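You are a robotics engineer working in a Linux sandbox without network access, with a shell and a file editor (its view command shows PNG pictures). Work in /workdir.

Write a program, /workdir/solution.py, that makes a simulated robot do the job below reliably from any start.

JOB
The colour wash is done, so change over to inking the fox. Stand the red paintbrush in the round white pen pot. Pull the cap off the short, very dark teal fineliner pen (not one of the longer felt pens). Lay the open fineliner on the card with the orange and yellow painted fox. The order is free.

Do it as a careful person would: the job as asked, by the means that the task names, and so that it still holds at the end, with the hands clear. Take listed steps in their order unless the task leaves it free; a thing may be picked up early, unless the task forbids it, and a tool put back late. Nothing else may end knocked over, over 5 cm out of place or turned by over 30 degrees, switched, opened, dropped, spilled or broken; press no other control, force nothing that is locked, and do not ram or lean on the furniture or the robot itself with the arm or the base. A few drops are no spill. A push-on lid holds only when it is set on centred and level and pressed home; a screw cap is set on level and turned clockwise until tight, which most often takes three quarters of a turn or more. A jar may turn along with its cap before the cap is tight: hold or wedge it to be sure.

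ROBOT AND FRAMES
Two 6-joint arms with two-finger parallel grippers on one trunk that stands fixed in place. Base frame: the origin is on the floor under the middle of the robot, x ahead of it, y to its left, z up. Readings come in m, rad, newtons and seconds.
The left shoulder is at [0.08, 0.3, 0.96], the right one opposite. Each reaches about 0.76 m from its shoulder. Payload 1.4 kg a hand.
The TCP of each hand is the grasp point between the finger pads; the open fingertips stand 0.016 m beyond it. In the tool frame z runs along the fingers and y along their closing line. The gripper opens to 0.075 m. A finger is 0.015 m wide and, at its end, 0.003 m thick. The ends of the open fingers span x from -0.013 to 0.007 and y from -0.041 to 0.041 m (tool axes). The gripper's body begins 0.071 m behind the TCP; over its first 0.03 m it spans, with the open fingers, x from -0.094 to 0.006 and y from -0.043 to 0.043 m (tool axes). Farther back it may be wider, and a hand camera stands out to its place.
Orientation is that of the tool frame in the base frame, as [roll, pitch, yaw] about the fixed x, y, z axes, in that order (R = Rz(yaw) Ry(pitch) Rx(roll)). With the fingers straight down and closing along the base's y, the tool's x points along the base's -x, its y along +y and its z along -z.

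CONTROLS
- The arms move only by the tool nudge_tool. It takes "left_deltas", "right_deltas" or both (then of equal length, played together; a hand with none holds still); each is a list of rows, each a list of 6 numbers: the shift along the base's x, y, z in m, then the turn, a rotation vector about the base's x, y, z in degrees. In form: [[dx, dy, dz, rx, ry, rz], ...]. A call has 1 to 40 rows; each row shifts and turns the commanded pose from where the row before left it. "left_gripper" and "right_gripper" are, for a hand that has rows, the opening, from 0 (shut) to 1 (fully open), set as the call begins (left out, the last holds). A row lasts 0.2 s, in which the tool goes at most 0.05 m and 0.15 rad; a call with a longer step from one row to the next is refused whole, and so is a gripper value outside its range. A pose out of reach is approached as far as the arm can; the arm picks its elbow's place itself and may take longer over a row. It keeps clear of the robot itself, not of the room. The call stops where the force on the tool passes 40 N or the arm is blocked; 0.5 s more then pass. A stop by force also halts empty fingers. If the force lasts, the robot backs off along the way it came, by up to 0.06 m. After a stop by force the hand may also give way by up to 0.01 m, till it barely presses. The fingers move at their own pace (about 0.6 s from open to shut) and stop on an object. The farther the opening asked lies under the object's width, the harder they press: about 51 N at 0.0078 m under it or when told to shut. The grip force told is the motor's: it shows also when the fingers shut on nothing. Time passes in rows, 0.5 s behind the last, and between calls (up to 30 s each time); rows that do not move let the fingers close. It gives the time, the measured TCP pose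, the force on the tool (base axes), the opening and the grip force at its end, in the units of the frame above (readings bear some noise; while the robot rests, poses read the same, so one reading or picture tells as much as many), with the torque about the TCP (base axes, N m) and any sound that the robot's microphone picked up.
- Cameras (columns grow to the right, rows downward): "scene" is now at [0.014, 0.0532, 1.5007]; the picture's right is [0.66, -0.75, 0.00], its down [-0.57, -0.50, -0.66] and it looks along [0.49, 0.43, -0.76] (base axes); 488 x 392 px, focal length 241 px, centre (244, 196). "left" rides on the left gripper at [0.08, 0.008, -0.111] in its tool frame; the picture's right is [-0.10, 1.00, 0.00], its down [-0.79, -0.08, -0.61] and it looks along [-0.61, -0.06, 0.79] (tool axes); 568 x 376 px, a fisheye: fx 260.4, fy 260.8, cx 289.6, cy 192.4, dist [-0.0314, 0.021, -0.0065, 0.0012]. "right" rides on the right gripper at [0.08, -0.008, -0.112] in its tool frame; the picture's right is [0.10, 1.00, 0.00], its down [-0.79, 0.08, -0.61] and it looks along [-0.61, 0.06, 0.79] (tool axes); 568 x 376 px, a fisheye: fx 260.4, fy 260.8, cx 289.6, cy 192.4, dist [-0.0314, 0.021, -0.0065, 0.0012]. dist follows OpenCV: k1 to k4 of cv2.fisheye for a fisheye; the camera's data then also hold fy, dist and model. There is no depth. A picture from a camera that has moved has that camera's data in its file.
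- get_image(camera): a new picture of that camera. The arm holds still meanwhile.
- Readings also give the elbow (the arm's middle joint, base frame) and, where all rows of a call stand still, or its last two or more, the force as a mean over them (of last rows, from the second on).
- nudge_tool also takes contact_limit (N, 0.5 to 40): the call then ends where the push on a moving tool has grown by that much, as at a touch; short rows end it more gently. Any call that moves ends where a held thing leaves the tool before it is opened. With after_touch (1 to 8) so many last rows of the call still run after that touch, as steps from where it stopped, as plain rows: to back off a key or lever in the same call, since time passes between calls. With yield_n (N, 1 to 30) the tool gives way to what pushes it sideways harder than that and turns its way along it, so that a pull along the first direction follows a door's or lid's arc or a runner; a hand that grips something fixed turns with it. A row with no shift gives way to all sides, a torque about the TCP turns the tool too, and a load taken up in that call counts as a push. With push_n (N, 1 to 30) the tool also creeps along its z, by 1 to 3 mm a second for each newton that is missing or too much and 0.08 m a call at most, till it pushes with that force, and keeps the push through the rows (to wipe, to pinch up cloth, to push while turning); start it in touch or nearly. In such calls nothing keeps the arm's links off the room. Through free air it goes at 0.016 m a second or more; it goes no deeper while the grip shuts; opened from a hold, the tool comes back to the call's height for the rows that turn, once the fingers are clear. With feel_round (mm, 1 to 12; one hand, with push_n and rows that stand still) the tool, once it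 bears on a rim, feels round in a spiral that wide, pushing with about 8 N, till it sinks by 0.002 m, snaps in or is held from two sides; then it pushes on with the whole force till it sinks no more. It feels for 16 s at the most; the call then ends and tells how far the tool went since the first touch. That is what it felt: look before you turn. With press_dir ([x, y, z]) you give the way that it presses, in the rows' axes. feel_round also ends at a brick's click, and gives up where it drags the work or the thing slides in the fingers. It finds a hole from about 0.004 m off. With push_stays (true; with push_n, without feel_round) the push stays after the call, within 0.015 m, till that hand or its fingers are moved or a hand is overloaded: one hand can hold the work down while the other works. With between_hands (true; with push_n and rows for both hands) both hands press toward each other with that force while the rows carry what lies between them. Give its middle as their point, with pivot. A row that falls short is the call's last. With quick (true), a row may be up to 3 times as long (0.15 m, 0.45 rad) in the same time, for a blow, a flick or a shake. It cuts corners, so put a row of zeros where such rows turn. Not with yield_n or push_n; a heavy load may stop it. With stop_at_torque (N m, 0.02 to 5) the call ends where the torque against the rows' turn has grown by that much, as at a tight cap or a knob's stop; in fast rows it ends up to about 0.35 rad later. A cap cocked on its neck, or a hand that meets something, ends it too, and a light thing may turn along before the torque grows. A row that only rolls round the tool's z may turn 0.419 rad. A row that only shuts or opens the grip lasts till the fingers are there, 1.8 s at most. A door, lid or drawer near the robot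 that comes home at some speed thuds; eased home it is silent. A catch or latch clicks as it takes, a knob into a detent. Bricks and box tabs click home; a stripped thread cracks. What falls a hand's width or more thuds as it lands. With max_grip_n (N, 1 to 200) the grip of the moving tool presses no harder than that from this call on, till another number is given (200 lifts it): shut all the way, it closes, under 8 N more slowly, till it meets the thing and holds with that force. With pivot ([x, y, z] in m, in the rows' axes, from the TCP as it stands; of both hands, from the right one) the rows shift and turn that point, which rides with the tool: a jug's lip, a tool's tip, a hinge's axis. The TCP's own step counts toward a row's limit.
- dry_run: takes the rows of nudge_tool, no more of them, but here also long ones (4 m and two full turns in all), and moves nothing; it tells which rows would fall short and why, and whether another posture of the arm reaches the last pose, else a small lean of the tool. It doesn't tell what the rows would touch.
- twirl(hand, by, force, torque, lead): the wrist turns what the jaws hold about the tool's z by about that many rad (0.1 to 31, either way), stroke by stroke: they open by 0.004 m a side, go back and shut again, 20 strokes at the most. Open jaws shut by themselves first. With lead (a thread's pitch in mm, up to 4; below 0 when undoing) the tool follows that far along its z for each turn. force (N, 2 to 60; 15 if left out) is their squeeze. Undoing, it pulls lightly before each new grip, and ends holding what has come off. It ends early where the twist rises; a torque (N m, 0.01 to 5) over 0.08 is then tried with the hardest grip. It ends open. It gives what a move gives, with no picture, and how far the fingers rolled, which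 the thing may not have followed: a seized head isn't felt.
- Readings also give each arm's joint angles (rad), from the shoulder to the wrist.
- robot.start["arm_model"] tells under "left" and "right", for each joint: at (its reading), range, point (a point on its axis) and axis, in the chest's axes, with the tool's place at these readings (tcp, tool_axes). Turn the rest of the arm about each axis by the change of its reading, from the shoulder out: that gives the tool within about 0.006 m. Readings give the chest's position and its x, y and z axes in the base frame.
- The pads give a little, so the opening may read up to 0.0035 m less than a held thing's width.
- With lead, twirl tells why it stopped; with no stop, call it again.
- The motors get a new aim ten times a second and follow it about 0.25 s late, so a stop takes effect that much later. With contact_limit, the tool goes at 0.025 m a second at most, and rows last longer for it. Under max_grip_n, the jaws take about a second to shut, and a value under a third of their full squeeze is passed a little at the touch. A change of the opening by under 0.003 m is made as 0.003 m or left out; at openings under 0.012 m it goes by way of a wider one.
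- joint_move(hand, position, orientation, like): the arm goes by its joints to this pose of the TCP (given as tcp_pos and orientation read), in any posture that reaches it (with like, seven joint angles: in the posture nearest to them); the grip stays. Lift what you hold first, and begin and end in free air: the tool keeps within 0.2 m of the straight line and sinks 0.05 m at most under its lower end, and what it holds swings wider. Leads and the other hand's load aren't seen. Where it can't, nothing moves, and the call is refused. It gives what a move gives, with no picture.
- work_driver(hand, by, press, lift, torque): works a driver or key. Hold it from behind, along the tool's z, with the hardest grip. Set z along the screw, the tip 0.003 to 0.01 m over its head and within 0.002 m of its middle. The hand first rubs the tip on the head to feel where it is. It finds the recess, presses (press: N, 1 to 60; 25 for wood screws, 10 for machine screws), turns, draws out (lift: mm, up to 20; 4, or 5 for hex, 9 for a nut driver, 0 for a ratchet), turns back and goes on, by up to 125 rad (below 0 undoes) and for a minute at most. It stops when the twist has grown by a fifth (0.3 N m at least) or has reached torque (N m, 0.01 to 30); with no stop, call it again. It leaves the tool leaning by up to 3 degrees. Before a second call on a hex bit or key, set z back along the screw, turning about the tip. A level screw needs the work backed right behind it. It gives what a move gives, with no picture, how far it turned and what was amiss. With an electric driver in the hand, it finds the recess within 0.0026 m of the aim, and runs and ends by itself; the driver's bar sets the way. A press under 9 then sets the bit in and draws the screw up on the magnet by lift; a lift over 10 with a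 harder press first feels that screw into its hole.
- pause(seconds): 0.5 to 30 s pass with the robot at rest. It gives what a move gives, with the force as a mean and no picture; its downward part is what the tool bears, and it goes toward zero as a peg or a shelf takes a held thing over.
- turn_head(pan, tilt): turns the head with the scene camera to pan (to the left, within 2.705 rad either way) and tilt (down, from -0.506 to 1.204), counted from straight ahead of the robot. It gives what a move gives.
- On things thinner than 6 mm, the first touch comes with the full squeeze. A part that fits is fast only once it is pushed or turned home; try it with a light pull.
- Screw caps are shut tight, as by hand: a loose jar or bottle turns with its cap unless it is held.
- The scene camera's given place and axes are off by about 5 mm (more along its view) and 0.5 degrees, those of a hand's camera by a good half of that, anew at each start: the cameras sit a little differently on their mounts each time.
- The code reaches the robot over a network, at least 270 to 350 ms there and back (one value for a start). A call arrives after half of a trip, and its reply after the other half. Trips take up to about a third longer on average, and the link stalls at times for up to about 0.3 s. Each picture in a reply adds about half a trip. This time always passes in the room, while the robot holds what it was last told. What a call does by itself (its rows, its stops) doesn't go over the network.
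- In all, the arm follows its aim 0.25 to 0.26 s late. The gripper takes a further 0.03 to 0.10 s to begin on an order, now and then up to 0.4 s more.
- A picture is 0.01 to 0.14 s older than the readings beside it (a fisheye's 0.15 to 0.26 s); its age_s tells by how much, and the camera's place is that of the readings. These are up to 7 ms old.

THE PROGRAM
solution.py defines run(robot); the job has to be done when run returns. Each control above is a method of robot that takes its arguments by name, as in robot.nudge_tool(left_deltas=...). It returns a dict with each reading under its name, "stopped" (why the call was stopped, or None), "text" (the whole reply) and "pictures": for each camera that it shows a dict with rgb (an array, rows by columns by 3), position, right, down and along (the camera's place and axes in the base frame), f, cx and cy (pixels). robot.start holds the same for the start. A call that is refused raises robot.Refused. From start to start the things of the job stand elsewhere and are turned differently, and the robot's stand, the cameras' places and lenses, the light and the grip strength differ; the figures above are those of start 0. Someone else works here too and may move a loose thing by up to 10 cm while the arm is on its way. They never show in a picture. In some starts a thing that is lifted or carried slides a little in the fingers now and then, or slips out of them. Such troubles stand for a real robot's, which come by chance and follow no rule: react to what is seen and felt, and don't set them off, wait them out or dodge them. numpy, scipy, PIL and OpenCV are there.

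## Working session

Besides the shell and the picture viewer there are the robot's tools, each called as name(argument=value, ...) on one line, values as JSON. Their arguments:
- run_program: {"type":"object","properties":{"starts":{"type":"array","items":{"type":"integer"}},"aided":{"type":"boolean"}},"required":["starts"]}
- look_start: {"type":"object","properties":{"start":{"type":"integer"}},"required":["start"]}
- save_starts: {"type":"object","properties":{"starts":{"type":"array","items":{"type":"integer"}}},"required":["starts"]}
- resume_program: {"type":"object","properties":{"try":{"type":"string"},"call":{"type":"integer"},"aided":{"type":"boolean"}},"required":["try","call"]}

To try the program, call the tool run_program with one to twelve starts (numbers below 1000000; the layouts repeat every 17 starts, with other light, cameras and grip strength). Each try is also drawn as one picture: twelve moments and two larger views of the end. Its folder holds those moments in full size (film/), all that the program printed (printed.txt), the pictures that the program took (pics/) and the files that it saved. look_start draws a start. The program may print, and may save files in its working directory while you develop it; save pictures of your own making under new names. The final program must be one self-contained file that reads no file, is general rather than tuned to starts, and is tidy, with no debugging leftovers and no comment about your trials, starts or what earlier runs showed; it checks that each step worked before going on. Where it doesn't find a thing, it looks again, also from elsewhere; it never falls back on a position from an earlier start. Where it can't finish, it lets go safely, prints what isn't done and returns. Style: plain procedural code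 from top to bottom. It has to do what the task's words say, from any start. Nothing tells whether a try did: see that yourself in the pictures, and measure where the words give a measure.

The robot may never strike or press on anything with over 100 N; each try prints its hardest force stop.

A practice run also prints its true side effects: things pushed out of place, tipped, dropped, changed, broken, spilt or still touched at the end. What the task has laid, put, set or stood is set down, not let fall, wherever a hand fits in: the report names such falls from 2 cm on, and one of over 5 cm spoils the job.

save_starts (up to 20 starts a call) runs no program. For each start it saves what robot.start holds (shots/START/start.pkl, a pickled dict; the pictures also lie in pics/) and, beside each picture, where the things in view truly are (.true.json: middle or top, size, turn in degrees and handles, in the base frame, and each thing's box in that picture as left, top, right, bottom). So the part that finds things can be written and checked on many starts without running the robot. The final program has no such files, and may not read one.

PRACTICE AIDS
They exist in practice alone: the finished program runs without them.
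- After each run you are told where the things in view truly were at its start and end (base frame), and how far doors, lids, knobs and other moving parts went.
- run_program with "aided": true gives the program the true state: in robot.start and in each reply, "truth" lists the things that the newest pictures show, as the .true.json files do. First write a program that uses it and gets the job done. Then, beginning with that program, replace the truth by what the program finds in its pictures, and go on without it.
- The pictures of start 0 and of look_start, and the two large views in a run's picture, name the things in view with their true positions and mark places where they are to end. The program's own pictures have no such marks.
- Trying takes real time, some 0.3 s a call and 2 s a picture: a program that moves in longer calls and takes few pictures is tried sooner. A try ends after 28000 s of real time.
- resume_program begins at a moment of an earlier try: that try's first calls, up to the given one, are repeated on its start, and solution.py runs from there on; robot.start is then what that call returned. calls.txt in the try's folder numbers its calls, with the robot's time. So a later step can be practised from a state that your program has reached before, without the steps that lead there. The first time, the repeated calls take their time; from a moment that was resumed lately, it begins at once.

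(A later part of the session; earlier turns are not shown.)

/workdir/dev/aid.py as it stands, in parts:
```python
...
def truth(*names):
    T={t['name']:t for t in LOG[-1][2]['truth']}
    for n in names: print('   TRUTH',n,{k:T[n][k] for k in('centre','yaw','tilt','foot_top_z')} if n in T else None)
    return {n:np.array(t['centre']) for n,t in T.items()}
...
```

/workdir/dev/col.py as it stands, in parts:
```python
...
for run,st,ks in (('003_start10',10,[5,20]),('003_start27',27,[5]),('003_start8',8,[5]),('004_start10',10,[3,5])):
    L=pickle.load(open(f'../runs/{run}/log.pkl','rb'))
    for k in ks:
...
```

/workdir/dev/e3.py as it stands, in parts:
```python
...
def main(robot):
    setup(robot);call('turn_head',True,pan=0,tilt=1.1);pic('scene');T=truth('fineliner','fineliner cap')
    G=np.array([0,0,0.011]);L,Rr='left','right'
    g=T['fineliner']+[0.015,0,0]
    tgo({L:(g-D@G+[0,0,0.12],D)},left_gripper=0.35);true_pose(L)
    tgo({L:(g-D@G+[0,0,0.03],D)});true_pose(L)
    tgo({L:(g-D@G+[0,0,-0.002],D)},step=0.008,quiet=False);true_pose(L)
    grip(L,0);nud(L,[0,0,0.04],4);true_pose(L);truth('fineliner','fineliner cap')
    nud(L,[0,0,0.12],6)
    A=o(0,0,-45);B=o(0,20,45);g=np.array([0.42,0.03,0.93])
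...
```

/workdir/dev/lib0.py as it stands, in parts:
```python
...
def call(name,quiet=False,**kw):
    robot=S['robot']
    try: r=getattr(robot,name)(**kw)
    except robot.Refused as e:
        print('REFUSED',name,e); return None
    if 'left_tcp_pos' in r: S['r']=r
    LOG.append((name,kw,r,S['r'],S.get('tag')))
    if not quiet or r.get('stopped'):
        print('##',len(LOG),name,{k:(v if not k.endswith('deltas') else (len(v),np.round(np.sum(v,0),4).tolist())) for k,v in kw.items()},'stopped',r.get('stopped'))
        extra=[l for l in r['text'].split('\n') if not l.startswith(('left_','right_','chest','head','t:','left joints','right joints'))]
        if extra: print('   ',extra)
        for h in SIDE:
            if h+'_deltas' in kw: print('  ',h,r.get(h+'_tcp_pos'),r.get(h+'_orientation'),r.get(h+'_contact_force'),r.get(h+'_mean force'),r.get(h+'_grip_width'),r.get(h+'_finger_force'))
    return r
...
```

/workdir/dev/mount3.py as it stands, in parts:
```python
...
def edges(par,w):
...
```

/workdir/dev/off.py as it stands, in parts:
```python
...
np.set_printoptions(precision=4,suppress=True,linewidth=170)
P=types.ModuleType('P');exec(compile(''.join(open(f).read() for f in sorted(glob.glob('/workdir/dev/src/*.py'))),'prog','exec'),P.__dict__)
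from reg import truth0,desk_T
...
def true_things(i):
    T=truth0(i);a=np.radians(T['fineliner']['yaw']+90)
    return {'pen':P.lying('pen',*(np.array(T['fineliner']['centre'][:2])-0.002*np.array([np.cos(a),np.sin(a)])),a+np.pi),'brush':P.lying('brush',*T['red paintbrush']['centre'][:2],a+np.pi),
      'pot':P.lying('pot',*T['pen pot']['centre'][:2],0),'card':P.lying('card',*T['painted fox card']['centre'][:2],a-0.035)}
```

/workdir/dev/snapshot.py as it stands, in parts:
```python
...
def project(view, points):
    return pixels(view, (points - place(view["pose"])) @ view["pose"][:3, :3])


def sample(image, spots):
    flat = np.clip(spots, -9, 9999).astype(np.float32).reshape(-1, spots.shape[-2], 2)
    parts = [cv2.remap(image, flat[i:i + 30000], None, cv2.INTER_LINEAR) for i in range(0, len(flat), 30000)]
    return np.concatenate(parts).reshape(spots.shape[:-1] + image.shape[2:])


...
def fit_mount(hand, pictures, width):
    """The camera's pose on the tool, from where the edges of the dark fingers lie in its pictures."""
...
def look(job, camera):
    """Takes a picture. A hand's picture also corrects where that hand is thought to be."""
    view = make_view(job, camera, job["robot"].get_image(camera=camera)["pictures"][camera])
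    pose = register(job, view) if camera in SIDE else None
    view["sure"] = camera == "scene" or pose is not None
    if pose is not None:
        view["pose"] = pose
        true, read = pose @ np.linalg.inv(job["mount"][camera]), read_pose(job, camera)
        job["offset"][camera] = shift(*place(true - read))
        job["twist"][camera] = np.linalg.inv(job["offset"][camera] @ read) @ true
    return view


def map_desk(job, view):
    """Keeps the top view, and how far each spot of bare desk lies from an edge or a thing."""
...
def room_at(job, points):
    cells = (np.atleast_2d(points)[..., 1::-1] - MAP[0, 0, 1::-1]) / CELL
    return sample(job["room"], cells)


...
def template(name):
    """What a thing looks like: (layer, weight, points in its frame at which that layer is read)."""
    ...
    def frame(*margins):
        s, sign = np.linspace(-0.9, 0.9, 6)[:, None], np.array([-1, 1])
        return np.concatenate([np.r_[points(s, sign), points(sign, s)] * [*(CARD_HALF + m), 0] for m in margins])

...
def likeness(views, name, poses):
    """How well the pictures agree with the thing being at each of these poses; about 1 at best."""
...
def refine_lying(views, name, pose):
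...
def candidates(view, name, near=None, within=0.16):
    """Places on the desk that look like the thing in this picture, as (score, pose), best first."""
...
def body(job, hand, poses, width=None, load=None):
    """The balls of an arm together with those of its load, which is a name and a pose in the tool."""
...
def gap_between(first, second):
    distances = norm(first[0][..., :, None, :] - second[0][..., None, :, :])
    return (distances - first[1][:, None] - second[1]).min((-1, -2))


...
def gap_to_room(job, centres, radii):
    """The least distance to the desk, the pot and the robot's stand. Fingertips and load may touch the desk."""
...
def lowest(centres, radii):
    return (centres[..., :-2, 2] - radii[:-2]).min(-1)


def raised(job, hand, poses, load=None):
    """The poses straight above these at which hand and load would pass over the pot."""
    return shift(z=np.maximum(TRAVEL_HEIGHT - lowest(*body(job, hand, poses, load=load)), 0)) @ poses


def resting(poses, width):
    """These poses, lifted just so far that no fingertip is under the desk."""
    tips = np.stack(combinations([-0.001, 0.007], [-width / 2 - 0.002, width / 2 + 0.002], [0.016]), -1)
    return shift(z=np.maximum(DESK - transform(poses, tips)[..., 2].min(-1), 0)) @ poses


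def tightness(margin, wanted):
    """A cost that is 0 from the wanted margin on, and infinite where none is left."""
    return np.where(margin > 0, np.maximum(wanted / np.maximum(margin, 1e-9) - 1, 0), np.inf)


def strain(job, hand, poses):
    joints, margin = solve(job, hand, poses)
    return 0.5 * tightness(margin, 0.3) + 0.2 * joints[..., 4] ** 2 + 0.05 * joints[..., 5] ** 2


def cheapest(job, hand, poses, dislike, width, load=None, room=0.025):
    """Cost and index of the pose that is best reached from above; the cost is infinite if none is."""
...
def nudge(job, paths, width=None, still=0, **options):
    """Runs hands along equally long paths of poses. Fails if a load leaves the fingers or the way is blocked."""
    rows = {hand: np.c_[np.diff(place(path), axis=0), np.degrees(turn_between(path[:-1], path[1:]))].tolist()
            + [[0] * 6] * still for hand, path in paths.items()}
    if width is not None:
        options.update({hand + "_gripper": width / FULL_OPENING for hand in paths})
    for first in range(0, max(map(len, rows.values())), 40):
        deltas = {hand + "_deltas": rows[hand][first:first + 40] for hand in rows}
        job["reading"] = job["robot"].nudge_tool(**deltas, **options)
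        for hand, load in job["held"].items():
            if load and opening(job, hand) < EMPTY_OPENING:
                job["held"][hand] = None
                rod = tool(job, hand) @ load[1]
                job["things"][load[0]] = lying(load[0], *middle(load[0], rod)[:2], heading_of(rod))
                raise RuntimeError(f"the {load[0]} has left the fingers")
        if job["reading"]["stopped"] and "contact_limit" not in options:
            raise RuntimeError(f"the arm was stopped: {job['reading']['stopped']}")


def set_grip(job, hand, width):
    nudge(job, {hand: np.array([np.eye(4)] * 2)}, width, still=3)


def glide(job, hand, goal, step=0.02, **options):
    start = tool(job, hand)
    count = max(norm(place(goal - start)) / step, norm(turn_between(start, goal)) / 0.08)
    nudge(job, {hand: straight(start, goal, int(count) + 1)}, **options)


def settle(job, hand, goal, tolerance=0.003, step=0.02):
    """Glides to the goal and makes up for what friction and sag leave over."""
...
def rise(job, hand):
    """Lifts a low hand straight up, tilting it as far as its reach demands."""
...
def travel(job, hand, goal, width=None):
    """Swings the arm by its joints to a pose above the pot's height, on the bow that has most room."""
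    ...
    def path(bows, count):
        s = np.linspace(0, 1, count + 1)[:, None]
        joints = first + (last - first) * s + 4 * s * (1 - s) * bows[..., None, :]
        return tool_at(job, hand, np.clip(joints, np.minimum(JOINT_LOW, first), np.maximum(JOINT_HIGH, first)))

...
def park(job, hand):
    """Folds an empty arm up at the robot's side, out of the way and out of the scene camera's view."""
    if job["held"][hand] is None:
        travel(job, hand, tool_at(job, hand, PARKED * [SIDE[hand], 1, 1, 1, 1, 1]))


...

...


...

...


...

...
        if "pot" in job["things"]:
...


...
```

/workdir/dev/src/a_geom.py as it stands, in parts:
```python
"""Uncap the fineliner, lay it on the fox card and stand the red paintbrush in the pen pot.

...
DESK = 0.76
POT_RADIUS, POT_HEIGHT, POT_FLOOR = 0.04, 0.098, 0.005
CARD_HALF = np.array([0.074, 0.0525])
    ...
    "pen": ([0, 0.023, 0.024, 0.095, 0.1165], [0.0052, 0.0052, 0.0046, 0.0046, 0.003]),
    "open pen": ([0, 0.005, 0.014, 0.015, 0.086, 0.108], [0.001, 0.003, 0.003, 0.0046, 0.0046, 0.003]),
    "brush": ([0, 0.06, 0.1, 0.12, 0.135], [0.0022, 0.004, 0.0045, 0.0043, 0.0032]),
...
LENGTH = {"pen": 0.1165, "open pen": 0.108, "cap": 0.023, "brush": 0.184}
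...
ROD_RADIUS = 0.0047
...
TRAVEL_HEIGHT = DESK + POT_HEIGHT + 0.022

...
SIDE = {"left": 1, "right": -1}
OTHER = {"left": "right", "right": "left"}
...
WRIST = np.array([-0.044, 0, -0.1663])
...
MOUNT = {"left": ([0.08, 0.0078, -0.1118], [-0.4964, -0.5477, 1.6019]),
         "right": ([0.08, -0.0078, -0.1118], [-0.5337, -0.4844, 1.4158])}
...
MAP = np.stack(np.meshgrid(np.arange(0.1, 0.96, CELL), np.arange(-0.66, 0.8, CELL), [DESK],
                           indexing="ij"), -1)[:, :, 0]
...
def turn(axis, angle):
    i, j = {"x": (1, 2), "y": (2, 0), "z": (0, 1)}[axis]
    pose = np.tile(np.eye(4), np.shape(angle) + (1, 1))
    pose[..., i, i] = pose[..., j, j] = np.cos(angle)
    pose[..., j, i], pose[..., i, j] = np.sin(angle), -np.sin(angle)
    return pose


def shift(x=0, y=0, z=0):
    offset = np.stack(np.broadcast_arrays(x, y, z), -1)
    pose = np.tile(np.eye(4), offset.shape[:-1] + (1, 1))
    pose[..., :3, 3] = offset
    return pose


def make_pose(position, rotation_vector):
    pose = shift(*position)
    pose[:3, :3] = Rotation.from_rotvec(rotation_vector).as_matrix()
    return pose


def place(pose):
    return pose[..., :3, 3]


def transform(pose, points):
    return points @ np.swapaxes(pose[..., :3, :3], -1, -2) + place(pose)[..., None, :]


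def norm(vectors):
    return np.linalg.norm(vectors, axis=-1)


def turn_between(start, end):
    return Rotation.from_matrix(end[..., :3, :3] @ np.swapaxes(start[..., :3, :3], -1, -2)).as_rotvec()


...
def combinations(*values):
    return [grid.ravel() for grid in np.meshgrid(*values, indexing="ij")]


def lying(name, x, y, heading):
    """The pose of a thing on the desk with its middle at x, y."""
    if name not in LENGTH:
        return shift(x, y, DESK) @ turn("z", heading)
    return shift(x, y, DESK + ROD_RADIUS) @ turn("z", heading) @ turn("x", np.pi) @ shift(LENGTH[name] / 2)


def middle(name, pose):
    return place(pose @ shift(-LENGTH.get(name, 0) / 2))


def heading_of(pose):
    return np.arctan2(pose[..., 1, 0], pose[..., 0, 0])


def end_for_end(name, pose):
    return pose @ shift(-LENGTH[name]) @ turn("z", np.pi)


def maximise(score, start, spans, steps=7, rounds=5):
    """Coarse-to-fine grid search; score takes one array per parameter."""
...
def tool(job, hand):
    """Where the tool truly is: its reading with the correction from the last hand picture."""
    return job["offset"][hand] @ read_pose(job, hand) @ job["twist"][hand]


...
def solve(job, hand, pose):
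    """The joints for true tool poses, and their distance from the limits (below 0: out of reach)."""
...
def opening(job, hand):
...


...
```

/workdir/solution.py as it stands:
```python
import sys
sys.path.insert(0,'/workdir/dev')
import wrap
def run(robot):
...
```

```bash
cd /workdir && python3 - <<'EOF'
p='dev/src/a_geom.py';s=open(p).read()
s=s.replace("FULL_OPENING = 0.075\n","""PARKED = np.array([1.0, -0.4, 2.0, 1.2, 0, 0])
FULL_OPENING, PICK_OPENING, RELEASE_OPENING, EMPTY_OPENING = 0.075, 0.036, 0.018, 0.003
PINCH = 0.011
""")
s=s.replace("ROD_RADIUS = 0.0047\n","""GRIP_AT = {"pen": 0.075, "open pen": 0.06, "brush": 0.118}
ROD_RADIUS = 0.0047
LIKE_ENOUGH = {"pen": 0.3, "open pen": 0.3, "brush": 0.45, "pot": 0.55, "card": 0.6}
""")
open(p,'w').write(s)
EOF
cat > dev/src/d_find.py <<'EOF'


# ---------------------------------------------------------------- looking for things

def spot(job, views, name, near=None):
    """Notes where a thing lies if these pictures show it near that point or its last place."""
    known = job["things"].get(name)
    near = middle(name, known) if near is None else near
    for view in views:
        found = candidates(view, name, near)
        if known is not None:
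            found.append(refine_lying([view], name, known))
        for score, pose in sorted(found, key=lambda item: -item[0]):
            shown = sample(view["free"], project(view, transform(pose, template(name)[0][2]))).mean()
            if score > LIKE_ENOUGH[name] * max(shown, 0.6):
                job["things"][name] = pose
                return True
    return False


def plan_look(job, hand, point):
    """Cost and pose for pointing the fingers, and so the camera, at a point from a little way off."""
    bearing = np.arctan2(point[1] - 0.3 * SIDE[hand], point[0] - 0.06)
    swing, tilt, distance = combinations(np.radians([-40, -20, 0, 20, 40]), np.radians(np.arange(-10, 81, 10)),
                                         np.arange(0.15, 0.4, 0.03))
    poses = shift(*point) @ turn("z", bearing + swing) @ turn("y", np.pi - tilt) @ shift(z=-distance)
    dislike = 12 * distance + np.abs(tilt) + np.abs(swing) + tightness(lowest(*body(job, hand, poses)) - TRAVEL_HEIGHT, 0)
    cost, best = cheapest(job, hand, poses, dislike, PICK_OPENING)
    return cost, poses[best]


def look_at(job, point):
    """A close picture of a point, taken by the empty hand that is best placed for it; in a list, or none."""
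    plans = [(*plan_look(job, hand, point), hand) for hand in SIDE if job["held"][hand] is None]
    cost, pose, hand = min(plans, key=lambda plan: plan[0], default=(np.inf, None, None))
    if cost == np.inf:
        return []
    travel(job, hand, pose, PICK_OPENING)
    return [look(job, hand)]


def park_both(job):
    for hand in SIDE:
        park(job, hand)


def find(job, *names):
    """Finds one of these things: looks closely wherever the scene camera suggests it, then all over the desk."""
    park_both(job)
    scene = look(job, "scene")
    guesses = [middle(names[0], pose) for score, pose in candidates(scene, names[0])[:3] if score > 0.1]
    if guesses and names[0] not in LENGTH and spot(job, [scene], names[0], guesses[0]):
        return names[0]
    last_seen = [middle(name, job["things"][name]) for name in names if name in job["things"]]
    everywhere = MAP[100:320:100, 80::100].reshape(-1, 3)
    for point in guesses[:1] + last_seen + guesses[1:] + list(everywhere[room_at(job, everywhere) > 0]):
        views = look_at(job, point)
        seen = [name for name in names if spot(job, views, name, point)]
        if seen:
            return max(seen, key=lambda name: likeness(views, name, job["things"][name]))
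        park_both(job)
    raise LookupError(f"the {names[0]} is nowhere to be seen")


def check_unmoved(job, views, name, by):
    """Looks at a thing again on the way to it, and fails if it is gone or has moved by more than that."""
    before = job["things"][name]
    if not spot(job, views, name):
        raise RuntimeError(f"the {name} is no longer where it was seen")
    if norm(place(job["things"][name] - before)) > by:
        raise RuntimeError(f"the {name} lies elsewhere now")


def fit_load(job, hand, views, name, grip):
    """Score and pose in the tool of a held rod, which may have slid or turned between the fingers."""
    def slid(along, aside, depth, angle):
        return shift(0, aside, PINCH + depth) @ turn("y", angle) @ shift(z=-PINCH) @ grip @ shift(along)

    def score(along, aside, depth, angle):
        doubt = 40 * along ** 2 + 2000 * aside ** 2 + 2000 * depth ** 2 + 0.2 * angle ** 2
        return likeness(views, name, tool(job, hand) @ slid(along, aside, depth, angle)) - doubt

    start, _ = maximise(score, [0, 0, 0, 0], [0.03, 0, 0, 0.5], steps=31, rounds=1)
    best, value = maximise(score, start, [0.004, 0.003, 0.003, 0.04], steps=5, rounds=3)
    return value, slid(best[0], 0, *best[2:])


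def measure_load(job, hand, views):
    name, grip = job["held"][hand]
    score, grip = fit_load(job, hand, views, name, grip)
    if score > 0.05:
        job["held"][hand] = name, grip
    return tool(job, hand) @ job["held"][hand][1]
EOF
cat > dev/src/e_skills.py <<'EOF'


# ---------------------------------------------------------------- picking up and putting down

def holder_of(job, *names):
    return next((hand for hand, load in job["held"].items() if load and load[0] in names), None)


def plan_put(job, hand, load, rods, dislike):
    """Cost and tool pose for laying the load down at the best of these poses."""
    index, roll = combinations(np.arange(len(rods)), np.radians(np.arange(-50, 51, 10)))
    poses = resting(rods[index] @ turn("x", roll) @ np.linalg.inv(load[1]), RELEASE_OPENING)
    cost, best = cheapest(job, hand, poses, dislike[index] + 2 * roll ** 2, RELEASE_OPENING, load)
    return cost, poses[best]


def plan_on_desk(job, hand, load):
    """A place on the bare desk near the hand, with the lead end toward the robot if that can be had."""
    spots, size = MAP[::15, ::15].reshape(-1, 3), LENGTH[load[0]] / 2
    room = room_at(job, spots)
    for name, reach in (("pot", 0.08), ("card", 0.09), ("brush", 0.08)):
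        if name in job["things"] and name != load[0]:
            room = np.minimum(room, norm(spots - middle(name, job["things"][name])) - reach)
    dislike = 4 * tightness(room - size / 2, size / 2 + 0.06) + 3 * norm(spots - place(tool(job, hand)))
    dislike += 3 * np.abs(spots[:, 1])
    index, heading = combinations(np.argsort(dislike)[:40], np.radians(np.arange(0, 360, 20)))
    rods = lying(load[0], spots[index, 0], spots[index, 1], heading)
    return plan_put(job, hand, load, rods, dislike[index] + 20 * size * (1 + np.cos(heading)))


def plan_on_card(job, hand, load):
    """A place on the card that leaves both ends of the pen well inside its edges."""
    x, y, heading = combinations(np.arange(-0.04, 0.041, 0.01), np.arange(-0.03, 0.031, 0.01), np.radians(np.arange(0, 360, 10)))
    ends = np.abs(np.c_[x, y]) + LENGTH[load[0]] / 2 * np.abs(np.c_[np.cos(heading), np.sin(heading)])
    spare = (CARD_HALF - ends).min(1)
    card = job["things"]["card"]
    middles = transform(card, np.c_[x, y, 0 * x])
    rods = lying(load[0], middles[:, 0], middles[:, 1], heading + heading_of(card))
    return plan_put(job, hand, load, rods, 25 * np.hypot(x, y) + 80 * np.maximum(0.018 - spare, 0))


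def plan_in_pot(job, hand, load):
    """The brush standing on its handle in the middle of the pot, leaning a little away from the hand."""
    bearing, lean = combinations(np.radians(np.arange(-180, 180, 10)), np.radians(np.arange(8, 30, 3)))
    rods = (job["things"]["pot"] @ turn("z", bearing) @ shift(-POT_HEIGHT / 2 * np.tan(lean), 0, POT_FLOOR)
            @ turn("y", np.pi / 2 + lean))
    poses = rods @ np.linalg.inv(load[1])
    entry = shift(z=TRAVEL_HEIGHT - DESK) @ poses
    cost, best = cheapest(job, hand, poses, 10 * (lean - 0.25) ** 2 + strain(job, hand, entry), PICK_OPENING)
    return cost, poses[best]


def plan_pick(job, name, plan_onward):
    """Hand and tool pose, in the rod's frame, for a grip that also suits the next step where there is one."""
    rod, rolls, plans = job["things"][name], np.radians(np.arange(-24, 25, 4)), []
    for backward in (0, 1):
        for hand, lean in zip(*combinations(list(SIDE), np.radians([-25, -12, 0, 12, 25, 40]))):
            reach = LENGTH[name] / 2 if backward else GRIP_AT[name]
            grip = shift(z=PINCH) @ turn("y", lean) @ turn("z", np.pi * backward) @ shift(reach)
            grasps = turn("x", rolls) @ np.linalg.inv(grip)
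            cost, best = cheapest(job, hand, rod @ grasps, 8 * rolls ** 2 + 2 * lean ** 2, PICK_OPENING)
            if cost < 20:
                usable = name == "open pen" or not backward
                onward = min(plan_onward(job, hand, (name, grip))[0], 30) if usable else 30
                plans.append((cost + onward, str(hand), grasps[best]))
    if not plans:
        raise RuntimeError(f"neither hand can get at the {name}")
    return min(plans, key=lambda plan: plan[0])[1:]


def pick_up(job, name, plan_onward):
    """Takes a rod off the desk, looking at it again on the way down."""
    park_both(job)
    hand, grasp = plan_pick(job, name, plan_onward)
    travel(job, hand, raised(job, hand, job["things"][name] @ grasp), PICK_OPENING)
    views = [look(job, hand), look(job, "scene")]
    if "pot" in job["things"]:
        spot(job, views[::-1], "pot")
    check_unmoved(job, views[:1], name, 0.025)
    if gap_to_room(job, *body(job, hand, job["things"][name] @ grasp)) < 0:
        raise RuntimeError("the pot is in the hand's way")
    settle(job, hand, shift(z=0.035) @ job["things"][name] @ grasp, 0.008)
    check_unmoved(job, [look(job, hand)], name, 0.015)
    settle(job, hand, shift(z=0.012) @ job["things"][name] @ grasp, 0.004, step=0.01)
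    check_unmoved(job, [look(job, hand)], name, 0.006)
    goal = job["things"][name] @ grasp
    glide(job, hand, resting(goal, PICK_OPENING), step=0.006)
    set_grip(job, hand, RELEASE_OPENING)
    glide(job, hand, shift(z=-0.003) @ goal, step=0.006)
    set_grip(job, hand, 0)
    if not 0.005 < opening(job, hand) < 0.013:
        set_grip(job, hand, PICK_OPENING)
        raise RuntimeError(f"the fingers did not close on the {name}")
    grip = np.linalg.inv(tool(job, hand)) @ job["things"][name]
    backward = grip[0, 0] < 0
    grip = shift(grip[0, 3], 0, grip[2, 3]) @ turn("y", np.arctan(-grip[2, 0] / grip[0, 0])) @ turn("z", np.pi * backward)
    job["held"][hand] = name, grip
    glide(job, hand, shift(z=0.03) @ tool(job, hand), step=0.008)
    rise(job, hand)
    return hand


def let_go(job, hand, width=RELEASE_OPENING):
    """Opens the fingers a little and draws them back."""
    name, grip = job["held"][hand]
    rod = tool(job, hand) @ grip
    job["held"][hand] = None
    job["things"][name] = lying(name, *middle(name, rod)[:2], heading_of(rod))
    set_grip(job, hand, width)
    start = tool(job, hand)
    nudge(job, {hand: shift(z=np.r_[0, [0.004] * 6]) @ start @ shift(z=-np.r_[0, 0:0.051:0.01])})
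    rise(job, hand)


def hover(job, hand, plan):
    """Carries the load to above where this plan wants it."""
    cost, pose = plan(job, hand, job["held"][hand])
    if cost > 30:
        return False
    travel(job, hand, raised(job, hand, pose, job["held"][hand]))
    return True


def lower(job, hand, plan):
    """Plans once more from what was last seen, lowers the load on to that place and lets go."""
    cost, pose = plan(job, hand, job["held"][hand])
    if cost > 30:
        raise RuntimeError(f"the place for the {job['held'][hand][0]} is out of reach")
    travel(job, hand, raised(job, hand, pose, job["held"][hand]))
    settle(job, hand, shift(z=0.03) @ pose, 0.008)
    look(job, hand)
    settle(job, hand, shift(z=0.012) @ pose, 0.004, step=0.01)
    glide(job, hand, pose, step=0.004, still=1)
    let_go(job, hand)


def put_on_desk(job, hand):
    park(job, OTHER[hand])
    if hover(job, hand, plan_on_desk):
        views = [look(job, "scene"), look(job, hand)]
        if "pot" in job["things"]:
            spot(job, views, "pot")
    lower(job, hand, plan_on_desk)


# ---------------------------------------------------------------- the cap

def cap_grasp(roll, lean):
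    """The pulling tool's pose in the pen's frame."""
    return shift(-0.0095) @ turn("x", roll) @ turn("y", -lean) @ shift(0.001, 0, -0.005)


def plan_pull(job, holder):
    """The pen's pose in the air, and the other hand's grasp on its cap, that leave both arms room to pull."""
    puller, grip = OTHER[holder], job["held"][holder][1]
    x, y, heading, roll, spread, lean = combinations(
        np.arange(0.28, 0.58, 0.04), np.arange(-0.2, 0.33, 0.04), np.radians(np.arange(120, 241, 15)),
        np.radians([15, 30, 45, 60, 75]), np.radians([90, 110]), np.radians([20, 35]))
    pens = shift(x, y, TRAVEL_HEIGHT + 0.04) @ turn("z", heading) @ turn("x", np.pi + SIDE[holder] * roll)
    grasps = cap_grasp(SIDE[puller] * spread, lean)
    costs = (roll - spread / 2) ** 2 + spread + lean
    for along in (-0.12, -0.06, 0, 0.05):
        below = place(pens @ shift(along))
        costs += 8 * np.maximum(0.08 - room_at(job, below), 0)
        if "pot" in job["things"]:
            costs += 8 * np.maximum(0.08 - norm(below[:, :2] - place(job["things"]["pot"])[:2]), 0)
    for apart in (0, 0.09):
        costs += strain(job, holder, pens @ shift(-apart) @ np.linalg.inv(grip))
        costs += strain(job, puller, pens @ shift(apart) @ grasps)
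    best = np.argsort(costs)[:150]
    arms = body(job, holder, pens[best] @ np.linalg.inv(grip)), body(job, puller, (pens @ grasps)[best], PICK_OPENING)
    costs = costs[best] + tightness(gap_between(*arms), 0.02) + sum(tightness(gap_to_room(job, *arm), 0.04) for arm in arms)
    best = best[costs.argmin()]
    return costs.min(), pens[best], grasps[best]


def lead_end(job, hand, view):
    """What stands out of the fingers on the camera's side: "cap", "nib" or "tail"."""
    name, grip = job["held"][hand]
    if grip[0, 0] < 0:
        return "tail"
    shapes = {"cap": ("pen", grip), "nib": ("open pen", grip), "tail": ("pen", end_for_end("pen", grip))}
    return max(shapes, key=lambda end: fit_load(job, hand, [view], *shapes[end])[0])


def pull_cap(job, holder):
    """Takes the cap with the other hand and draws the hands apart along the pen."""
    puller = OTHER[holder]
    view = look(job, holder)
    measure_load(job, holder, [view])
    end = lead_end(job, holder, view)
    cost, pen, grasp = plan_pull(job, holder)
    if cost > 30 or job["held"][holder][1][0, 3] < 0.05:
        put_on_desk(job, holder)
        raise RuntimeError("the pen had to be taken afresh")
    travel(job, holder, pen @ np.linalg.inv(job["held"][holder][1]))
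    look(job, holder)
    pen = tool(job, holder) @ job["held"][holder][1]
    travel(job, puller, pen @ grasp @ shift(z=-0.07), PICK_OPENING)
    for back in (0.025, 0, 0):
        pen = measure_load(job, holder, [look(job, holder), look(job, puller)])
        settle(job, puller, pen @ grasp @ shift(z=-back), 0.002 + back / 10, step=0.008)
    set_grip(job, puller, 0)
    start = {hand: tool(job, hand) for hand in SIDE}
    way = {puller: pen[:3, 0], holder: -pen[:3, 0]}

    def draw(distance):
        nudge(job, {hand: shift(*np.linspace([0, 0, 0], distance * way[hand], 8).T) for hand in SIDE}, still=2)

    strokes = 0
    while strokes < 4 and opening(job, puller) > 0.005 and not job["uncapped"]:
        draw(0.03)
        strokes += 1
        apart = sum(place(tool(job, hand) - start[hand]) @ way[hand] for hand in SIDE)
        job["uncapped"] = "pop" in job["reading"]["text"] or (apart > 0.05 and opening(job, puller) > 0.005)
    if not job["uncapped"]:
        if opening(job, puller) > 0.005:
            draw(-0.03 * strokes)
        set_grip(job, puller, PICK_OPENING)
        glide(job, puller, tool(job, puller) @ shift(z=-0.06))
        raise RuntimeError("the cap did not come off")
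    job["held"][holder] = "open pen", job["held"][holder][1] @ shift(LENGTH["open pen"] - LENGTH["pen"])
    if opening(job, puller) > EMPTY_OPENING:
        job["held"][puller] = "cap", np.linalg.inv(cap_grasp(0, np.arcsin(-grasp[0, 2])))
    measure_load(job, holder, [look(job, holder), look(job, puller)])
EOF
cat > dev/src/f_run.py <<'EOF'


# ---------------------------------------------------------------- the job

def do_fineliner(job):
    """Uncaps the fineliner and lays it on the card, going on from however far that has got."""
    if not holder_of(job, "pen", "open pen", "cap"):
        find(job, "card")
        pick_up(job, find(job, "open pen" if job["uncapped"] else "pen"), plan_on_card)
    if holder_of(job, "pen"):
        pull_cap(job, holder_of(job, "pen"))
    if holder_of(job, "cap"):
        put_on_desk(job, holder_of(job, "cap"))
    hand = holder_of(job, "open pen")
    if hand is None:
        raise RuntimeError("the pen has to be picked up again")
    park_both(job)
    spot(job, [look(job, "scene")], "card")
    if not hover(job, hand, plan_on_card):
        put_on_desk(job, hand)
        raise RuntimeError("the card is out of reach with this grip")
    check_unmoved(job, [look(job, hand), look(job, "scene")], "card", 0.03)
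    lower(job, hand, plan_on_card)
    park_both(job)
    look_at(job, place(job["things"]["card"]))


def do_brush(job):
    """Stands the brush in the pot, going on from however far that has got."""
    if not holder_of(job, "brush"):
        find(job, "pot")
        pick_up(job, find(job, "brush"), plan_in_pot)
    hand = holder_of(job, "brush")
    for _ in range(4):
        if not hover(job, hand, plan_in_pot):
            put_on_desk(job, hand)
            raise RuntimeError("the pot is out of reach with this grip")
        views = [look(job, "scene"), look(job, hand)] + look_at(job, place(job["things"]["pot"]) + [0, 0, POT_HEIGHT])
        check_unmoved(job, views, "pot", 0.2)
        measure_load(job, hand, views)
        cost, pose = plan_in_pot(job, hand, job["held"][hand])
        if cost < 30 and norm(place(pose - tool(job, hand))[:2]) < 0.03:
            break
    else:
        raise RuntimeError("the brush could not be lined up with the pot")
    settle(job, hand, shift(z=POT_HEIGHT + 0.008) @ pose, 0.005, step=0.01)
    settle(job, hand, shift(z=0.05) @ pose, 0.005, step=0.01)
    views = [look(job, "scene"), look(job, hand), look(job, OTHER[hand])]
    glide(job, hand, pose, step=0.008, still=1)
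    let_go(job, hand, PICK_OPENING)
    job["potted"] = True
    park_both(job)
    look(job, "scene")
    look_at(job, place(job["things"]["pot"]) + [0, 0, POT_HEIGHT])


def get_ready(job):
    """Folds the arms away, fits the hand cameras' mounts and maps the desk."""
    robot = job["robot"]
    robot.turn_head(pan=0.0, tilt=1.0)
    for hand in SIDE:
        glide(job, hand, shift(z=0.03) @ tool(job, hand), step=0.015)
        park(job, hand)
        pictures = [robot.start["pictures"][hand], robot.get_image(camera=hand)["pictures"][hand]]
        job["mount"][hand] = fit_mount(hand, pictures, opening(job, hand))
    scene = look(job, "scene")
    map_desk(job, scene)
    for name in ("pot", "brush"):
        for score, pose in candidates(scene, name)[:1]:
            job["things"][name] = pose


def run(robot):
    job = {"robot": robot, "reading": robot.start, "things": {}, "uncapped": False, "potted": False,
           "held": dict.fromkeys(SIDE), "offset": dict.fromkeys(SIDE, np.eye(4)), "twist": dict.fromkeys(SIDE, np.eye(4)),
           "mount": {hand: make_pose(*MOUNT[hand]) for hand in SIDE}}
    get_ready(job)
    for step in (do_fineliner, do_brush):
        for _ in range(5):
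            try:
                step(job)
                break
            except RuntimeError as trouble:
                print(f"Trying again: {trouble}.")
    park_both(job)
EOF
cat > dev/wrap.py <<'EOF'
"""dev wrapper: runs the program from a snapshot of dev/src, traces it, records all calls (truth is stripped before the program sees it)"""
import sys,os,glob,types,pickle,time,traceback
import numpy as np
np.set_printoptions(precision=4,suppress=True,linewidth=200)
def source(): return ''.join(open(f).read() for f in sorted(glob.glob('/workdir/dev/src/*.py')))
def load(src=None):
    P=types.ModuleType('P');src=src or source()
    import linecache;linecache.cache['prog']=(len(src),None,src.splitlines(True),'prog')
    exec(compile(src,'prog','exec'),P.__dict__);return P
NAMES={'pen':'fineliner','open pen':'fineliner','cap':'fineliner cap','brush':'red paintbrush','pot':'pen pot','card':'painted fox card'}
class Rec:
    def __init__(s,robot,out):
        s.r=robot;s.Refused=robot.Refused;s.log=[('start',{},robot.start)];s.out=out;s.truth={};s.start=s.strip(robot.start)
    def strip(s,r):
        for t in r.get('truth') or []: s.truth[t['name']]=t
        return {k:v for k,v in r.items() if k!='truth'}
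    def __getattr__(s,name):
        def f(**kw):
            try: r=getattr(s.r,name)(**kw)
            except s.Refused as e: s.out('REFUSED',name,e);raise
            s.log.append((name,kw,r))
            if name!='get_image':
                extra=[l for l in r['text'].split('\n') if not l.startswith(('left_','right_','chest','head','t:','left joints','right joints'))]
                o=f"#{len(s.log)-1} t{r['t']:.0f} {name}"
                for h in('left','right'):
                    if h+'_deltas' in kw:
                        o+=f" {h[0]} n{len(kw[h+'_deltas'])} d{np.round(np.sum(kw[h+'_deltas'],0)[:3]*1000).astype(int)} p{np.array(r[h+'_tcp_pos'])} F{np.round(r[h+'_contact_force'])} w{r[h+'_grip_width']*1000:.1f}"+(f" g{kw[h+'_gripper']*75:.0f}" if h+'_gripper' in kw else '')
                s.out('      ',o,'STOPPED '+str(r['stopped']) if r['stopped'] else '',('TEXT',extra) if extra else '')
            return s.strip(r)
        return f
def fmt(v):
    if isinstance(v,np.ndarray):
        if v.shape==(4,4): return f"<{v[:3,3]} x{np.round(v[:3,0],2)} z{np.round(v[:3,2],2)}>"
        return str(v) if v.size<7 else f'arr{v.shape}'
    if isinstance(v,dict): return 'view:'+v['camera'] if 'camera' in v else ''
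    if isinstance(v,(tuple,list)): return '('+', '.join(map(fmt,v))+')'
    if isinstance(v,(float,np.floating)): return f'{v:.3f}'
    if callable(v): return v.__name__
    return str(v)
def trace(P,rec,out,hook=None):
    st={'depth':0,'quiet':0}
    def wrap(name,before=False,quiet=False):
        if not hasattr(P,name): return
        f=getattr(P,name)
        def g(*a,**k):
            if st['quiet']: return f(*a,**k)
            if isinstance(a[0],dict) and 'robot' in a[0]: st['job']=a[0]
            args=' '.join(fmt(x) for x in a if not(isinstance(x,np.ndarray) and x.ndim==2 and not before))
            if before: out(' '*st['depth']+name.upper(),args)
            st['depth']+=1;st['quiet']+=quiet;t=time.process_time()
            try: r=f(*a,**k)
            finally: st['depth']-=1;st['quiet']-=quiet
            job=st.get('job');more=''
            if name=='look':
                r['n']=len(rec.log)-1;more=f"#{r['n']}"
                if a[1]!='scene': more+=f" {'sure' if r['sure'] else 'UNSURE'} off{np.round(P.place(job['offset'][a[1]])*1000,1)} tw{np.round(np.degrees(P.turn_between(np.eye(4),job['twist'][a[1]])),1)} at {fmt(P.tool(job,a[1]))}"
            if name=='spot':
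                n=a[2];T=rec.truth.get(NAMES[n])
                if n in job['things']:
                    p=job['things'][n];more=f"{P.middle(n,p)[:2]} h{np.degrees(P.heading_of(p)):.0f} scores {[round(float(P.likeness([v],n,p)),2) for v in a[1]]}"
                if T: more+=f" true {T['centre'][:2]} yaw {T['yaw']}"
            if name=='measure_load':
                n=job['held'][a[1]][0];T=rec.truth.get(NAMES[n]);more=f"mid {P.middle(n,r)}"+(f" true {T['centre']} tilt {T['tilt']} yaw {T['yaw']}" if T else '')
            if name.startswith('plan_') and name not in('plan_pick','plan_pull'): more=f"q{np.round(P.solve(job,a[1],r[1])[0],2)}"
            if not before: out(' '*st['depth']+name,args,'->',fmt(r) if name!='look' else '',more,f'[{time.process_time()-t:.1f}s]' if time.process_time()-t>1 else '')
            if hook: hook(name,job,a,r)
            return r
        setattr(P,name,g)
    for n in 'do_fineliner do_brush find pick_up pull_cap put_on_desk lower let_go travel check_pen check_brush'.split(): wrap(n,True)
    for n in 'look spot fit_load measure_load lead_end fit_mount standing_score'.split(): wrap(n)
    for n in 'plan_pick plan_pull plan_on_desk plan_on_card plan_in_pot'.split(): wrap(n,quiet=True)
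    P.print=lambda *a:(out('PRINT',*a),print(*a))
    return st
def run(robot):
    f=open('dbg.txt','w');out=lambda *a:print(*a,file=f,flush=True)
    src=open('/workdir/dev/snapshot.py').read();open('prog.txt','w').write(src)
    P=load(src);rec=Rec(robot,out);trace(P,rec,out)
    try: P.run(rec)
    except Exception: out(traceback.format_exc());print('CRASH',traceback.format_exc()[-300:])
    finally: pickle.dump(rec.log,open('log.pkl','wb'))
class Replay:
    class Refused(Exception): pass
    def __init__(s,log): s.log=log;s.start=log[0][2];s.i=0
    def __getattr__(s,name):
        def f(**kw):
            s.i+=1
            if s.i>=len(s.log) or s.log[s.i][0]!=name or set(kw)!=set(s.log[s.i][1]) or kw.get('camera')!=s.log[s.i][1].get('camera'): raise KeyboardInterrupt(f'diverged at {s.i}')
            return s.log[s.i][2]
        return f
def replay(d,hook=None,out=lambda *a:None,src=None):
    P=load(src or open(d+'/prog.txt').read());rec=Rec(Replay(pickle.load(open(d+'/log.pkl','rb'))),out)
    st=trace(P,rec,out,(lambda *a:hook(P,rec,*a)) if hook else None);P.print=out
    try: P.run(rec)
    except (KeyboardInterrupt,Exception) as e: print('replay end',repr(e))
    return P,st['job']
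EOF
cat > dev/use_dev.sh <<'EOF'
cat /workdir/dev/src/*.py > /workdir/dev/snapshot.py
python3 -m py_compile /workdir/dev/snapshot.py
printf "import sys\nsys.path.insert(0,'/workdir/dev')\nimport wrap\ndef run(robot):\n    wrap.run(robot)\n" > /workdir/solution.py
EOF
sh dev/use_dev.sh; df -h /workdir | tail -1
```

```text
/dev/vda        252G  1.8G   80G   3% /
```

run_program(starts=[10], aided=true)

```text
start 10: the program ran to its end; ended at 289 s after 120 calls; force stops 0; side effects: none; picture: runs/007_start10/film.png
truly, at the start (base frame, m): red paintbrush middle [0.308, -0.17, 0.764], turned -90.0 degrees; pen pot middle [0.41, -0.039, 0.809], turned -16.0 degrees; fineliner middle [0.404, 0.12, 0.765], turned -90.0 degrees; painted fox card middle [0.68, 0.02, 0.76], turned -92.0 degrees; pencil middle [0.49, 0.33, 0.764], turned -87.0 degrees; fineliner cap middle [0.355, 0.121, 0.765], turned -90.0 degrees; blank card middle [0.585, -0.3, 0.76], turned -93.0 degrees; pencil sketch card middle [0.59, 0.378, 0.76], turned -86.0 degrees; clear ruler middle [0.612, 0.205, 0.761], turned -60.0 degrees; scarlet pen cap middle [0.646, 0.287, 0.764], turned -157.0 degrees; dark red pen cap middle [0.635, 0.212, 0.764], turned -146.0 degrees; salmon pen cap middle [0.677, 0.243, 0.764], turned -145.0 degrees; scarlet felt pen middle [0.673, 0.223, 0.764], turned -157.0 degrees; orange paint pan middle [0.715, -0.292, 0.766], turned -90.0 degrees; yellow paint pan middle [0.715, -0.33, 0.766], turned -50.0 degrees; dark red felt pen middle [0.673, 0.154, 0.764], turned -146.0 degrees
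truly, at the end (base frame, m): red paintbrush middle [0.421, -0.024, 0.84], turned -120.0 degrees; pen pot middle [0.41, -0.039, 0.809], turned -16.0 degrees; fineliner middle [0.404, 0.12, 0.765], turned -90.0 degrees; painted fox card middle [0.68, 0.02, 0.76], turned -92.0 degrees; pencil middle [0.49, 0.33, 0.764], turned -87.0 degrees
truly, parts that move: spray button slides from 0 (shut) to 5 (open) mm: -0 at the start, -0 to -0 on the way, -0 at the end
Trying again: the pen lies elsewhere now.
Trying again: the pen lies elsewhere now.
Trying again: the pen lies elsewhere now.
Trying again: the pen lies elsewhere now.
Trying again: the pen lies elsewhere now.
```

```bash
cd /workdir && grep -v '^       #' runs/007_start10/dbg.txt | cut -c1-210 | awk 'NR<32 || /DO_BRUSH/{p=1} NR==32{p=0} p'; grep TEXT runs/007_start10/dbg.txt | cut -c1-300| head
```

```text
TRAVEL  left <[0.1696 0.4707 1.0148] x[-0.51 -0.79 -0.33] z[ 0.18  0.28 -0.94]>
fit_mount left (, ) 0.075 -> <[ 0.0796  0.0103 -0.1119] x[-0.1  1.   0. ] z[-0.61 -0.06  0.79]>  
TRAVEL  right <[ 0.1696 -0.4707  1.0148] x[-0.51  0.79 -0.33] z[ 0.18 -0.28 -0.94]>
fit_mount right (, ) 0.075 -> <[ 0.0814 -0.005  -0.1156] x[0.1 1.  0. ] z[-0.61  0.06  0.79]>  
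look  scene ->  #8 
DO_FINELINER 
 FIND  card
  TRAVEL  left <[0.1696 0.4707 1.0148] x[-0.51 -0.79 -0.33] z[ 0.18  0.28 -0.94]>
  TRAVEL  right <[ 0.1696 -0.4707  1.0148] x[-0.51  0.79 -0.33] z[ 0.18 -0.28 -0.94]>
  look  scene ->  #9 
  spot  (view:scene) card [0.682  0.0283 0.76  ] -> True [0.682  0.0283] h-1 scores [0.96] true [0.68, 0.02] yaw -92.0 
 FIND  pen
  TRAVEL  left <[0.1696 0.4707 1.0148] x[-0.51 -0.79 -0.33] z[ 0.18  0.28 -0.94]>
  TRAVEL  right <[ 0.1696 -0.4707  1.0148] x[-0.51  0.79 -0.33] z[ 0.18 -0.28 -0.94]>
  look  scene ->  #10 
  TRAVEL  left <[0.405  0.1261 0.9147] x[-0.89  0.45 -0.  ] z[ 0. -0. -1.]> 0.036
  look  left ->  #12 sure off[ 3.1  6.3 -1. ] tw[-0.6 -0.2  1.6] at <[0.4073 0.1305 0.9127] x[-0.88  0.47 -0.  ] z[ 0.  0. -1.]> 
  spot  (view:left) pen [0.405  0.1261 0.7647] -> True [0.4036 0.1264] h180 scores [1.05] true [0.404, 0.12] yaw -90.0 
 PICK_UP  pen g
  TRAVEL  left <[0.1727 0.477  1.0138] x[-0.53 -0.78 -0.34] z[ 0.17  0.29 -0.94]>
  TRAVEL  right <[ 0.1696 -0.4707  1.0148] x[-0.51  0.79 -0.33] z[ 0.18 -0.28 -0.94]>
  plan_pick  pen g -> (left, <[-0.0704  0.     -0.01  ] x[0.91 0.   0.42] z[-0.42  0.    0.91]>)  
  TRAVEL  left <[0.4157 0.1263 0.8958] x[-0.91  0.   -0.42] z[ 0.42 -0.   -0.91]> 0.036
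  look  left ->  #15 sure off[ 1.6  6.7 -0.7] tw[-0.5 -0.3  1.7] at <[0.4114 0.1274 0.8988] x[-0.91  0.01 -0.42] z[ 0.42 -0.01 -0.91]> 
  look  scene ->  #16 
  spot  (view:scene, view:left) pot -> True [ 0.4127 -0.0325] h0 scores [0.91, 1.06] true [0.41, -0.039] yaw -16.0 
  spot  (view:left) pen -> True [0.422  0.1261] h180 scores [0.86] true [0.404, 0.12] yaw -90.0 
  look  left ->  #18 sure off[ 1.3  5.6 -0.6] tw[-0.3 -0.3  1.9] at <[0.4375 0.1203 0.8148] x[-0.9   0.   -0.43] z[ 0.43 -0.01 -0.9 ]> 
  spot  (view:left) pen -> True [0.4183 0.1258] h-180 scores [0.85] true [0.404, 0.12] yaw -90.0 
  look  left ->  #20 sure off[ 1.4  5.7 -0.6] tw[-0.2 -0.4  1.9] at <[0.4312 0.1257 0.785 ] x[-0.9   0.   -0.43] z[ 0.43 -0.   -0.9 ]> 
  spot  (view:left) pen -> True [0.403  0.1256] h0 scores [0.77] true [0.404, 0.12] yaw -90.0 
DO_BRUSH 
 FIND  pot
  TRAVEL  left <[0.1713 0.4768 1.014 ] x[-0.53 -0.77 -0.34] z[ 0.18  0.29 -0.94]>
  TRAVEL  right <[ 0.1696 -0.4707  1.0148] x[-0.51  0.79 -0.33] z[ 0.18 -0.28 -0.94]>
  look  scene ->  #81 
  spot  (view:scene) pot [ 0.4127 -0.0325  0.76  ] -> True [ 0.4127 -0.0325] h0 scores [0.92] true [0.41, -0.039] yaw -16.0 
 FIND  brush
  TRAVEL  left <[0.1713 0.4768 1.014 ] x[-0.53 -0.77 -0.34] z[ 0.18  0.29 -0.94]>
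  TRAVEL  right <[ 0.1696 -0.4707  1.0148] x[-0.51  0.79 -0.33] z[ 0.18 -0.28 -0.94]>
  look  scene ->  #82 
  TRAVEL  right <[ 0.3086 -0.163   0.9147] x[-0.88 -0.48 -0.  ] z[ 0.  0. -1.]> 0.036
  look  right ->  #84 sure off[ 3.2  0.9 -0.8] tw[ 0.5  2.1 -0.5] at <[ 0.3091 -0.1617  0.9136] x[-0.87 -0.48  0.04] z[-0.03 -0.02 -1.  ]> 
  spot  (view:right) brush [ 0.3086 -0.163   0.7647] -> True [ 0.3112 -0.1626] h-180 scores [1.15] true [0.308, -0.17] yaw -90.0 
 PICK_UP  brush g
  TRAVEL  left <[0.1713 0.4768 1.014 ] x[-0.53 -0.77 -0.34] z[ 0.18  0.29 -0.94]>
  TRAVEL  right <[ 0.1728 -0.4698  1.014 ] x[-0.52  0.8  -0.3 ] z[ 0.15 -0.26 -0.95]>
  plan_pick  brush g -> (right, <[-0.1203  0.     -0.0108] x[ 0.98  0.   -0.21] z[0.21 0.   0.98]>)  
  TRAVEL  right <[ 0.3395 -0.1624  0.8953] x[-0.98 -0.01  0.21] z[-0.21 -0.   -0.98]> 0.036
  look  right ->  #87 sure off[ 4.6  2.1 -0. ] tw[ 1.1  1.5 -0.4] at <[ 0.3369 -0.1624  0.8936] x[-0.98  0.01  0.2 ] z[-0.2  -0.01 -0.98]> 
  look  scene ->  #88 
  spot  (view:scene, view:right) pot -> True [ 0.4127 -0.0324] h0 scores [0.9, 0.88] true [0.41, -0.039] yaw -16.0 
  spot  (view:right) brush -> True [ 0.3119 -0.1625] h180 scores [1.16] true [0.308, -0.17] yaw -90.0 
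  look  right ->  #90 sure off[4.2 2.5 0.5] tw[ 1.2  1.5 -0.6] at <[ 0.3432 -0.1588  0.8152] x[-0.98  0.    0.19] z[-0.19 -0.   -0.98]> 
  spot  (view:right) brush -> True [ 0.3122 -0.1627] h-180 scores [1.02] true [0.308, -0.17] yaw -90.0 
  look  right ->  #92 sure off[4.2 2.6 0.7] tw[ 1.1  1.5 -0.5] at <[ 0.3416 -0.1609  0.788 ] x[-0.98  0.    0.21] z[-0.21  0.   -0.98]> 
  spot  (view:right) brush -> True [ 0.3119 -0.1626] h-180 scores [0.98] true [0.308, -0.17] yaw -90.0 
 plan_in_pot  right (brush, <[0.1158 0.     0.0368] x[0.98 0.   0.21] z[-0.21  0.    0.98]>) -> (0.535, <[ 0.4146 -0.0308  0.8859] x[-0.3  -0.25 -0.92] z[ 0.7   0.59 -0.4 ]>) q[ 0.62  0.24  2.5  -0.78  0.1  -0.
 TRAVEL  right <[ 0.4146 -0.0308  1.0056] x[-0.3  -0.25 -0.92] z[ 0.7   0.59 -0.4 ]>
 look  scene ->  #100 
 look  right ->  #101 UNSURE off[4.2 2.6 0.7] tw[ 1.1  1.5 -0.5] at <[ 0.4145 -0.0276  1.0134] x[-0.29 -0.25 -0.93] z[ 0.7   0.6  -0.38]> 
 TRAVEL  left <[0.3291 0.0464 0.9544] x[-0.47  0.44 -0.77] z[ 0.56 -0.53 -0.64]> 0.036
 look  left ->  #103 sure off[ 2.1  6.6 -1.4] tw[-0.7  0.1  2.2] at <[0.3299 0.0474 0.9561] x[-0.47  0.45 -0.76] z[ 0.56 -0.52 -0.65]> 
 spot  (view:scene, view:right, view:left) pot -> True [ 0.4127 -0.0325] h0 scores [0.92, 0.0, 1.02] true [0.41, -0.039] yaw -16.0 
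  fit_load  right (view:scene, view:right, view:left) brush -> (0.582, <[0.1284 0.     0.0428] x[0.98 0.   0.21] z[-0.21  0.    0.98]>)  
 measure_load  right (view:scene, view:right, view:left) -> <[ 0.4072 -0.0339  0.8778] x[-0.14 -0.12 -0.98] z[ 0.75  0.64 -0.18]> mid [ 0.4198 -0.0232  0.9683] true [0.417, -0.029, 0.967] tilt 170 yaw -48.0 
 plan_in_pot  right (brush, <[0.1284 0.     0.0428] x[0.98 0.   0.21] z[-0.21  0.    0.98]>) -> (0.006, <[ 0.4172 -0.0288  0.8991] x[-0.34 -0.28 -0.9 ] z[ 0.69  0.58 -0.44]>) q[ 0.62  0.18  2.43 -0.61  0.09 -0.
 look  scene ->  #108 
 look  right ->  #109 sure off[  2.8   1.  -13.4] tw[-0.2  2.3 -0.9] at <[ 0.4162 -0.0314  0.934 ] x[-0.35 -0.3  -0.89] z[ 0.67  0.59 -0.46]> 
 look  left ->  #110 sure off[ 2.1  6.7 -1.5] tw[-0.7  0.1  2.2] at <[0.3297 0.0475 0.9557] x[-0.47  0.45 -0.76] z[ 0.56 -0.52 -0.65]> 
 LET_GO  right 0.036
 TRAVEL  left <[0.1717 0.4774 1.0134] x[-0.54 -0.77 -0.33] z[ 0.17  0.29 -0.94]>
 TRAVEL  right <[ 0.1724 -0.4698  1.0014] x[-0.53  0.79 -0.3 ] z[ 0.16 -0.25 -0.96]>
 look  scene ->  #117 
 TRAVEL  right <[ 0.3719 -0.0635  0.999 ] x[-0.75 -0.57 -0.34] z[ 0.27  0.21 -0.94]> 0.036
 look  right ->  #119 sure off[ 1.3 -0.  -5.9] tw[ 0.7  2.5 -1. ] at <[ 0.3666 -0.064   1.0053] x[-0.76 -0.57 -0.33] z[ 0.27  0.19 -0.95]> 
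TRAVEL  left <[0.1717 0.4774 1.0134] x[-0.54 -0.77 -0.33] z[ 0.17  0.29 -0.94]>
TRAVEL  right <[ 0.1709 -0.4707  1.009 ] x[-0.53  0.79 -0.29] z[ 0.15 -0.25 -0.96]>
```

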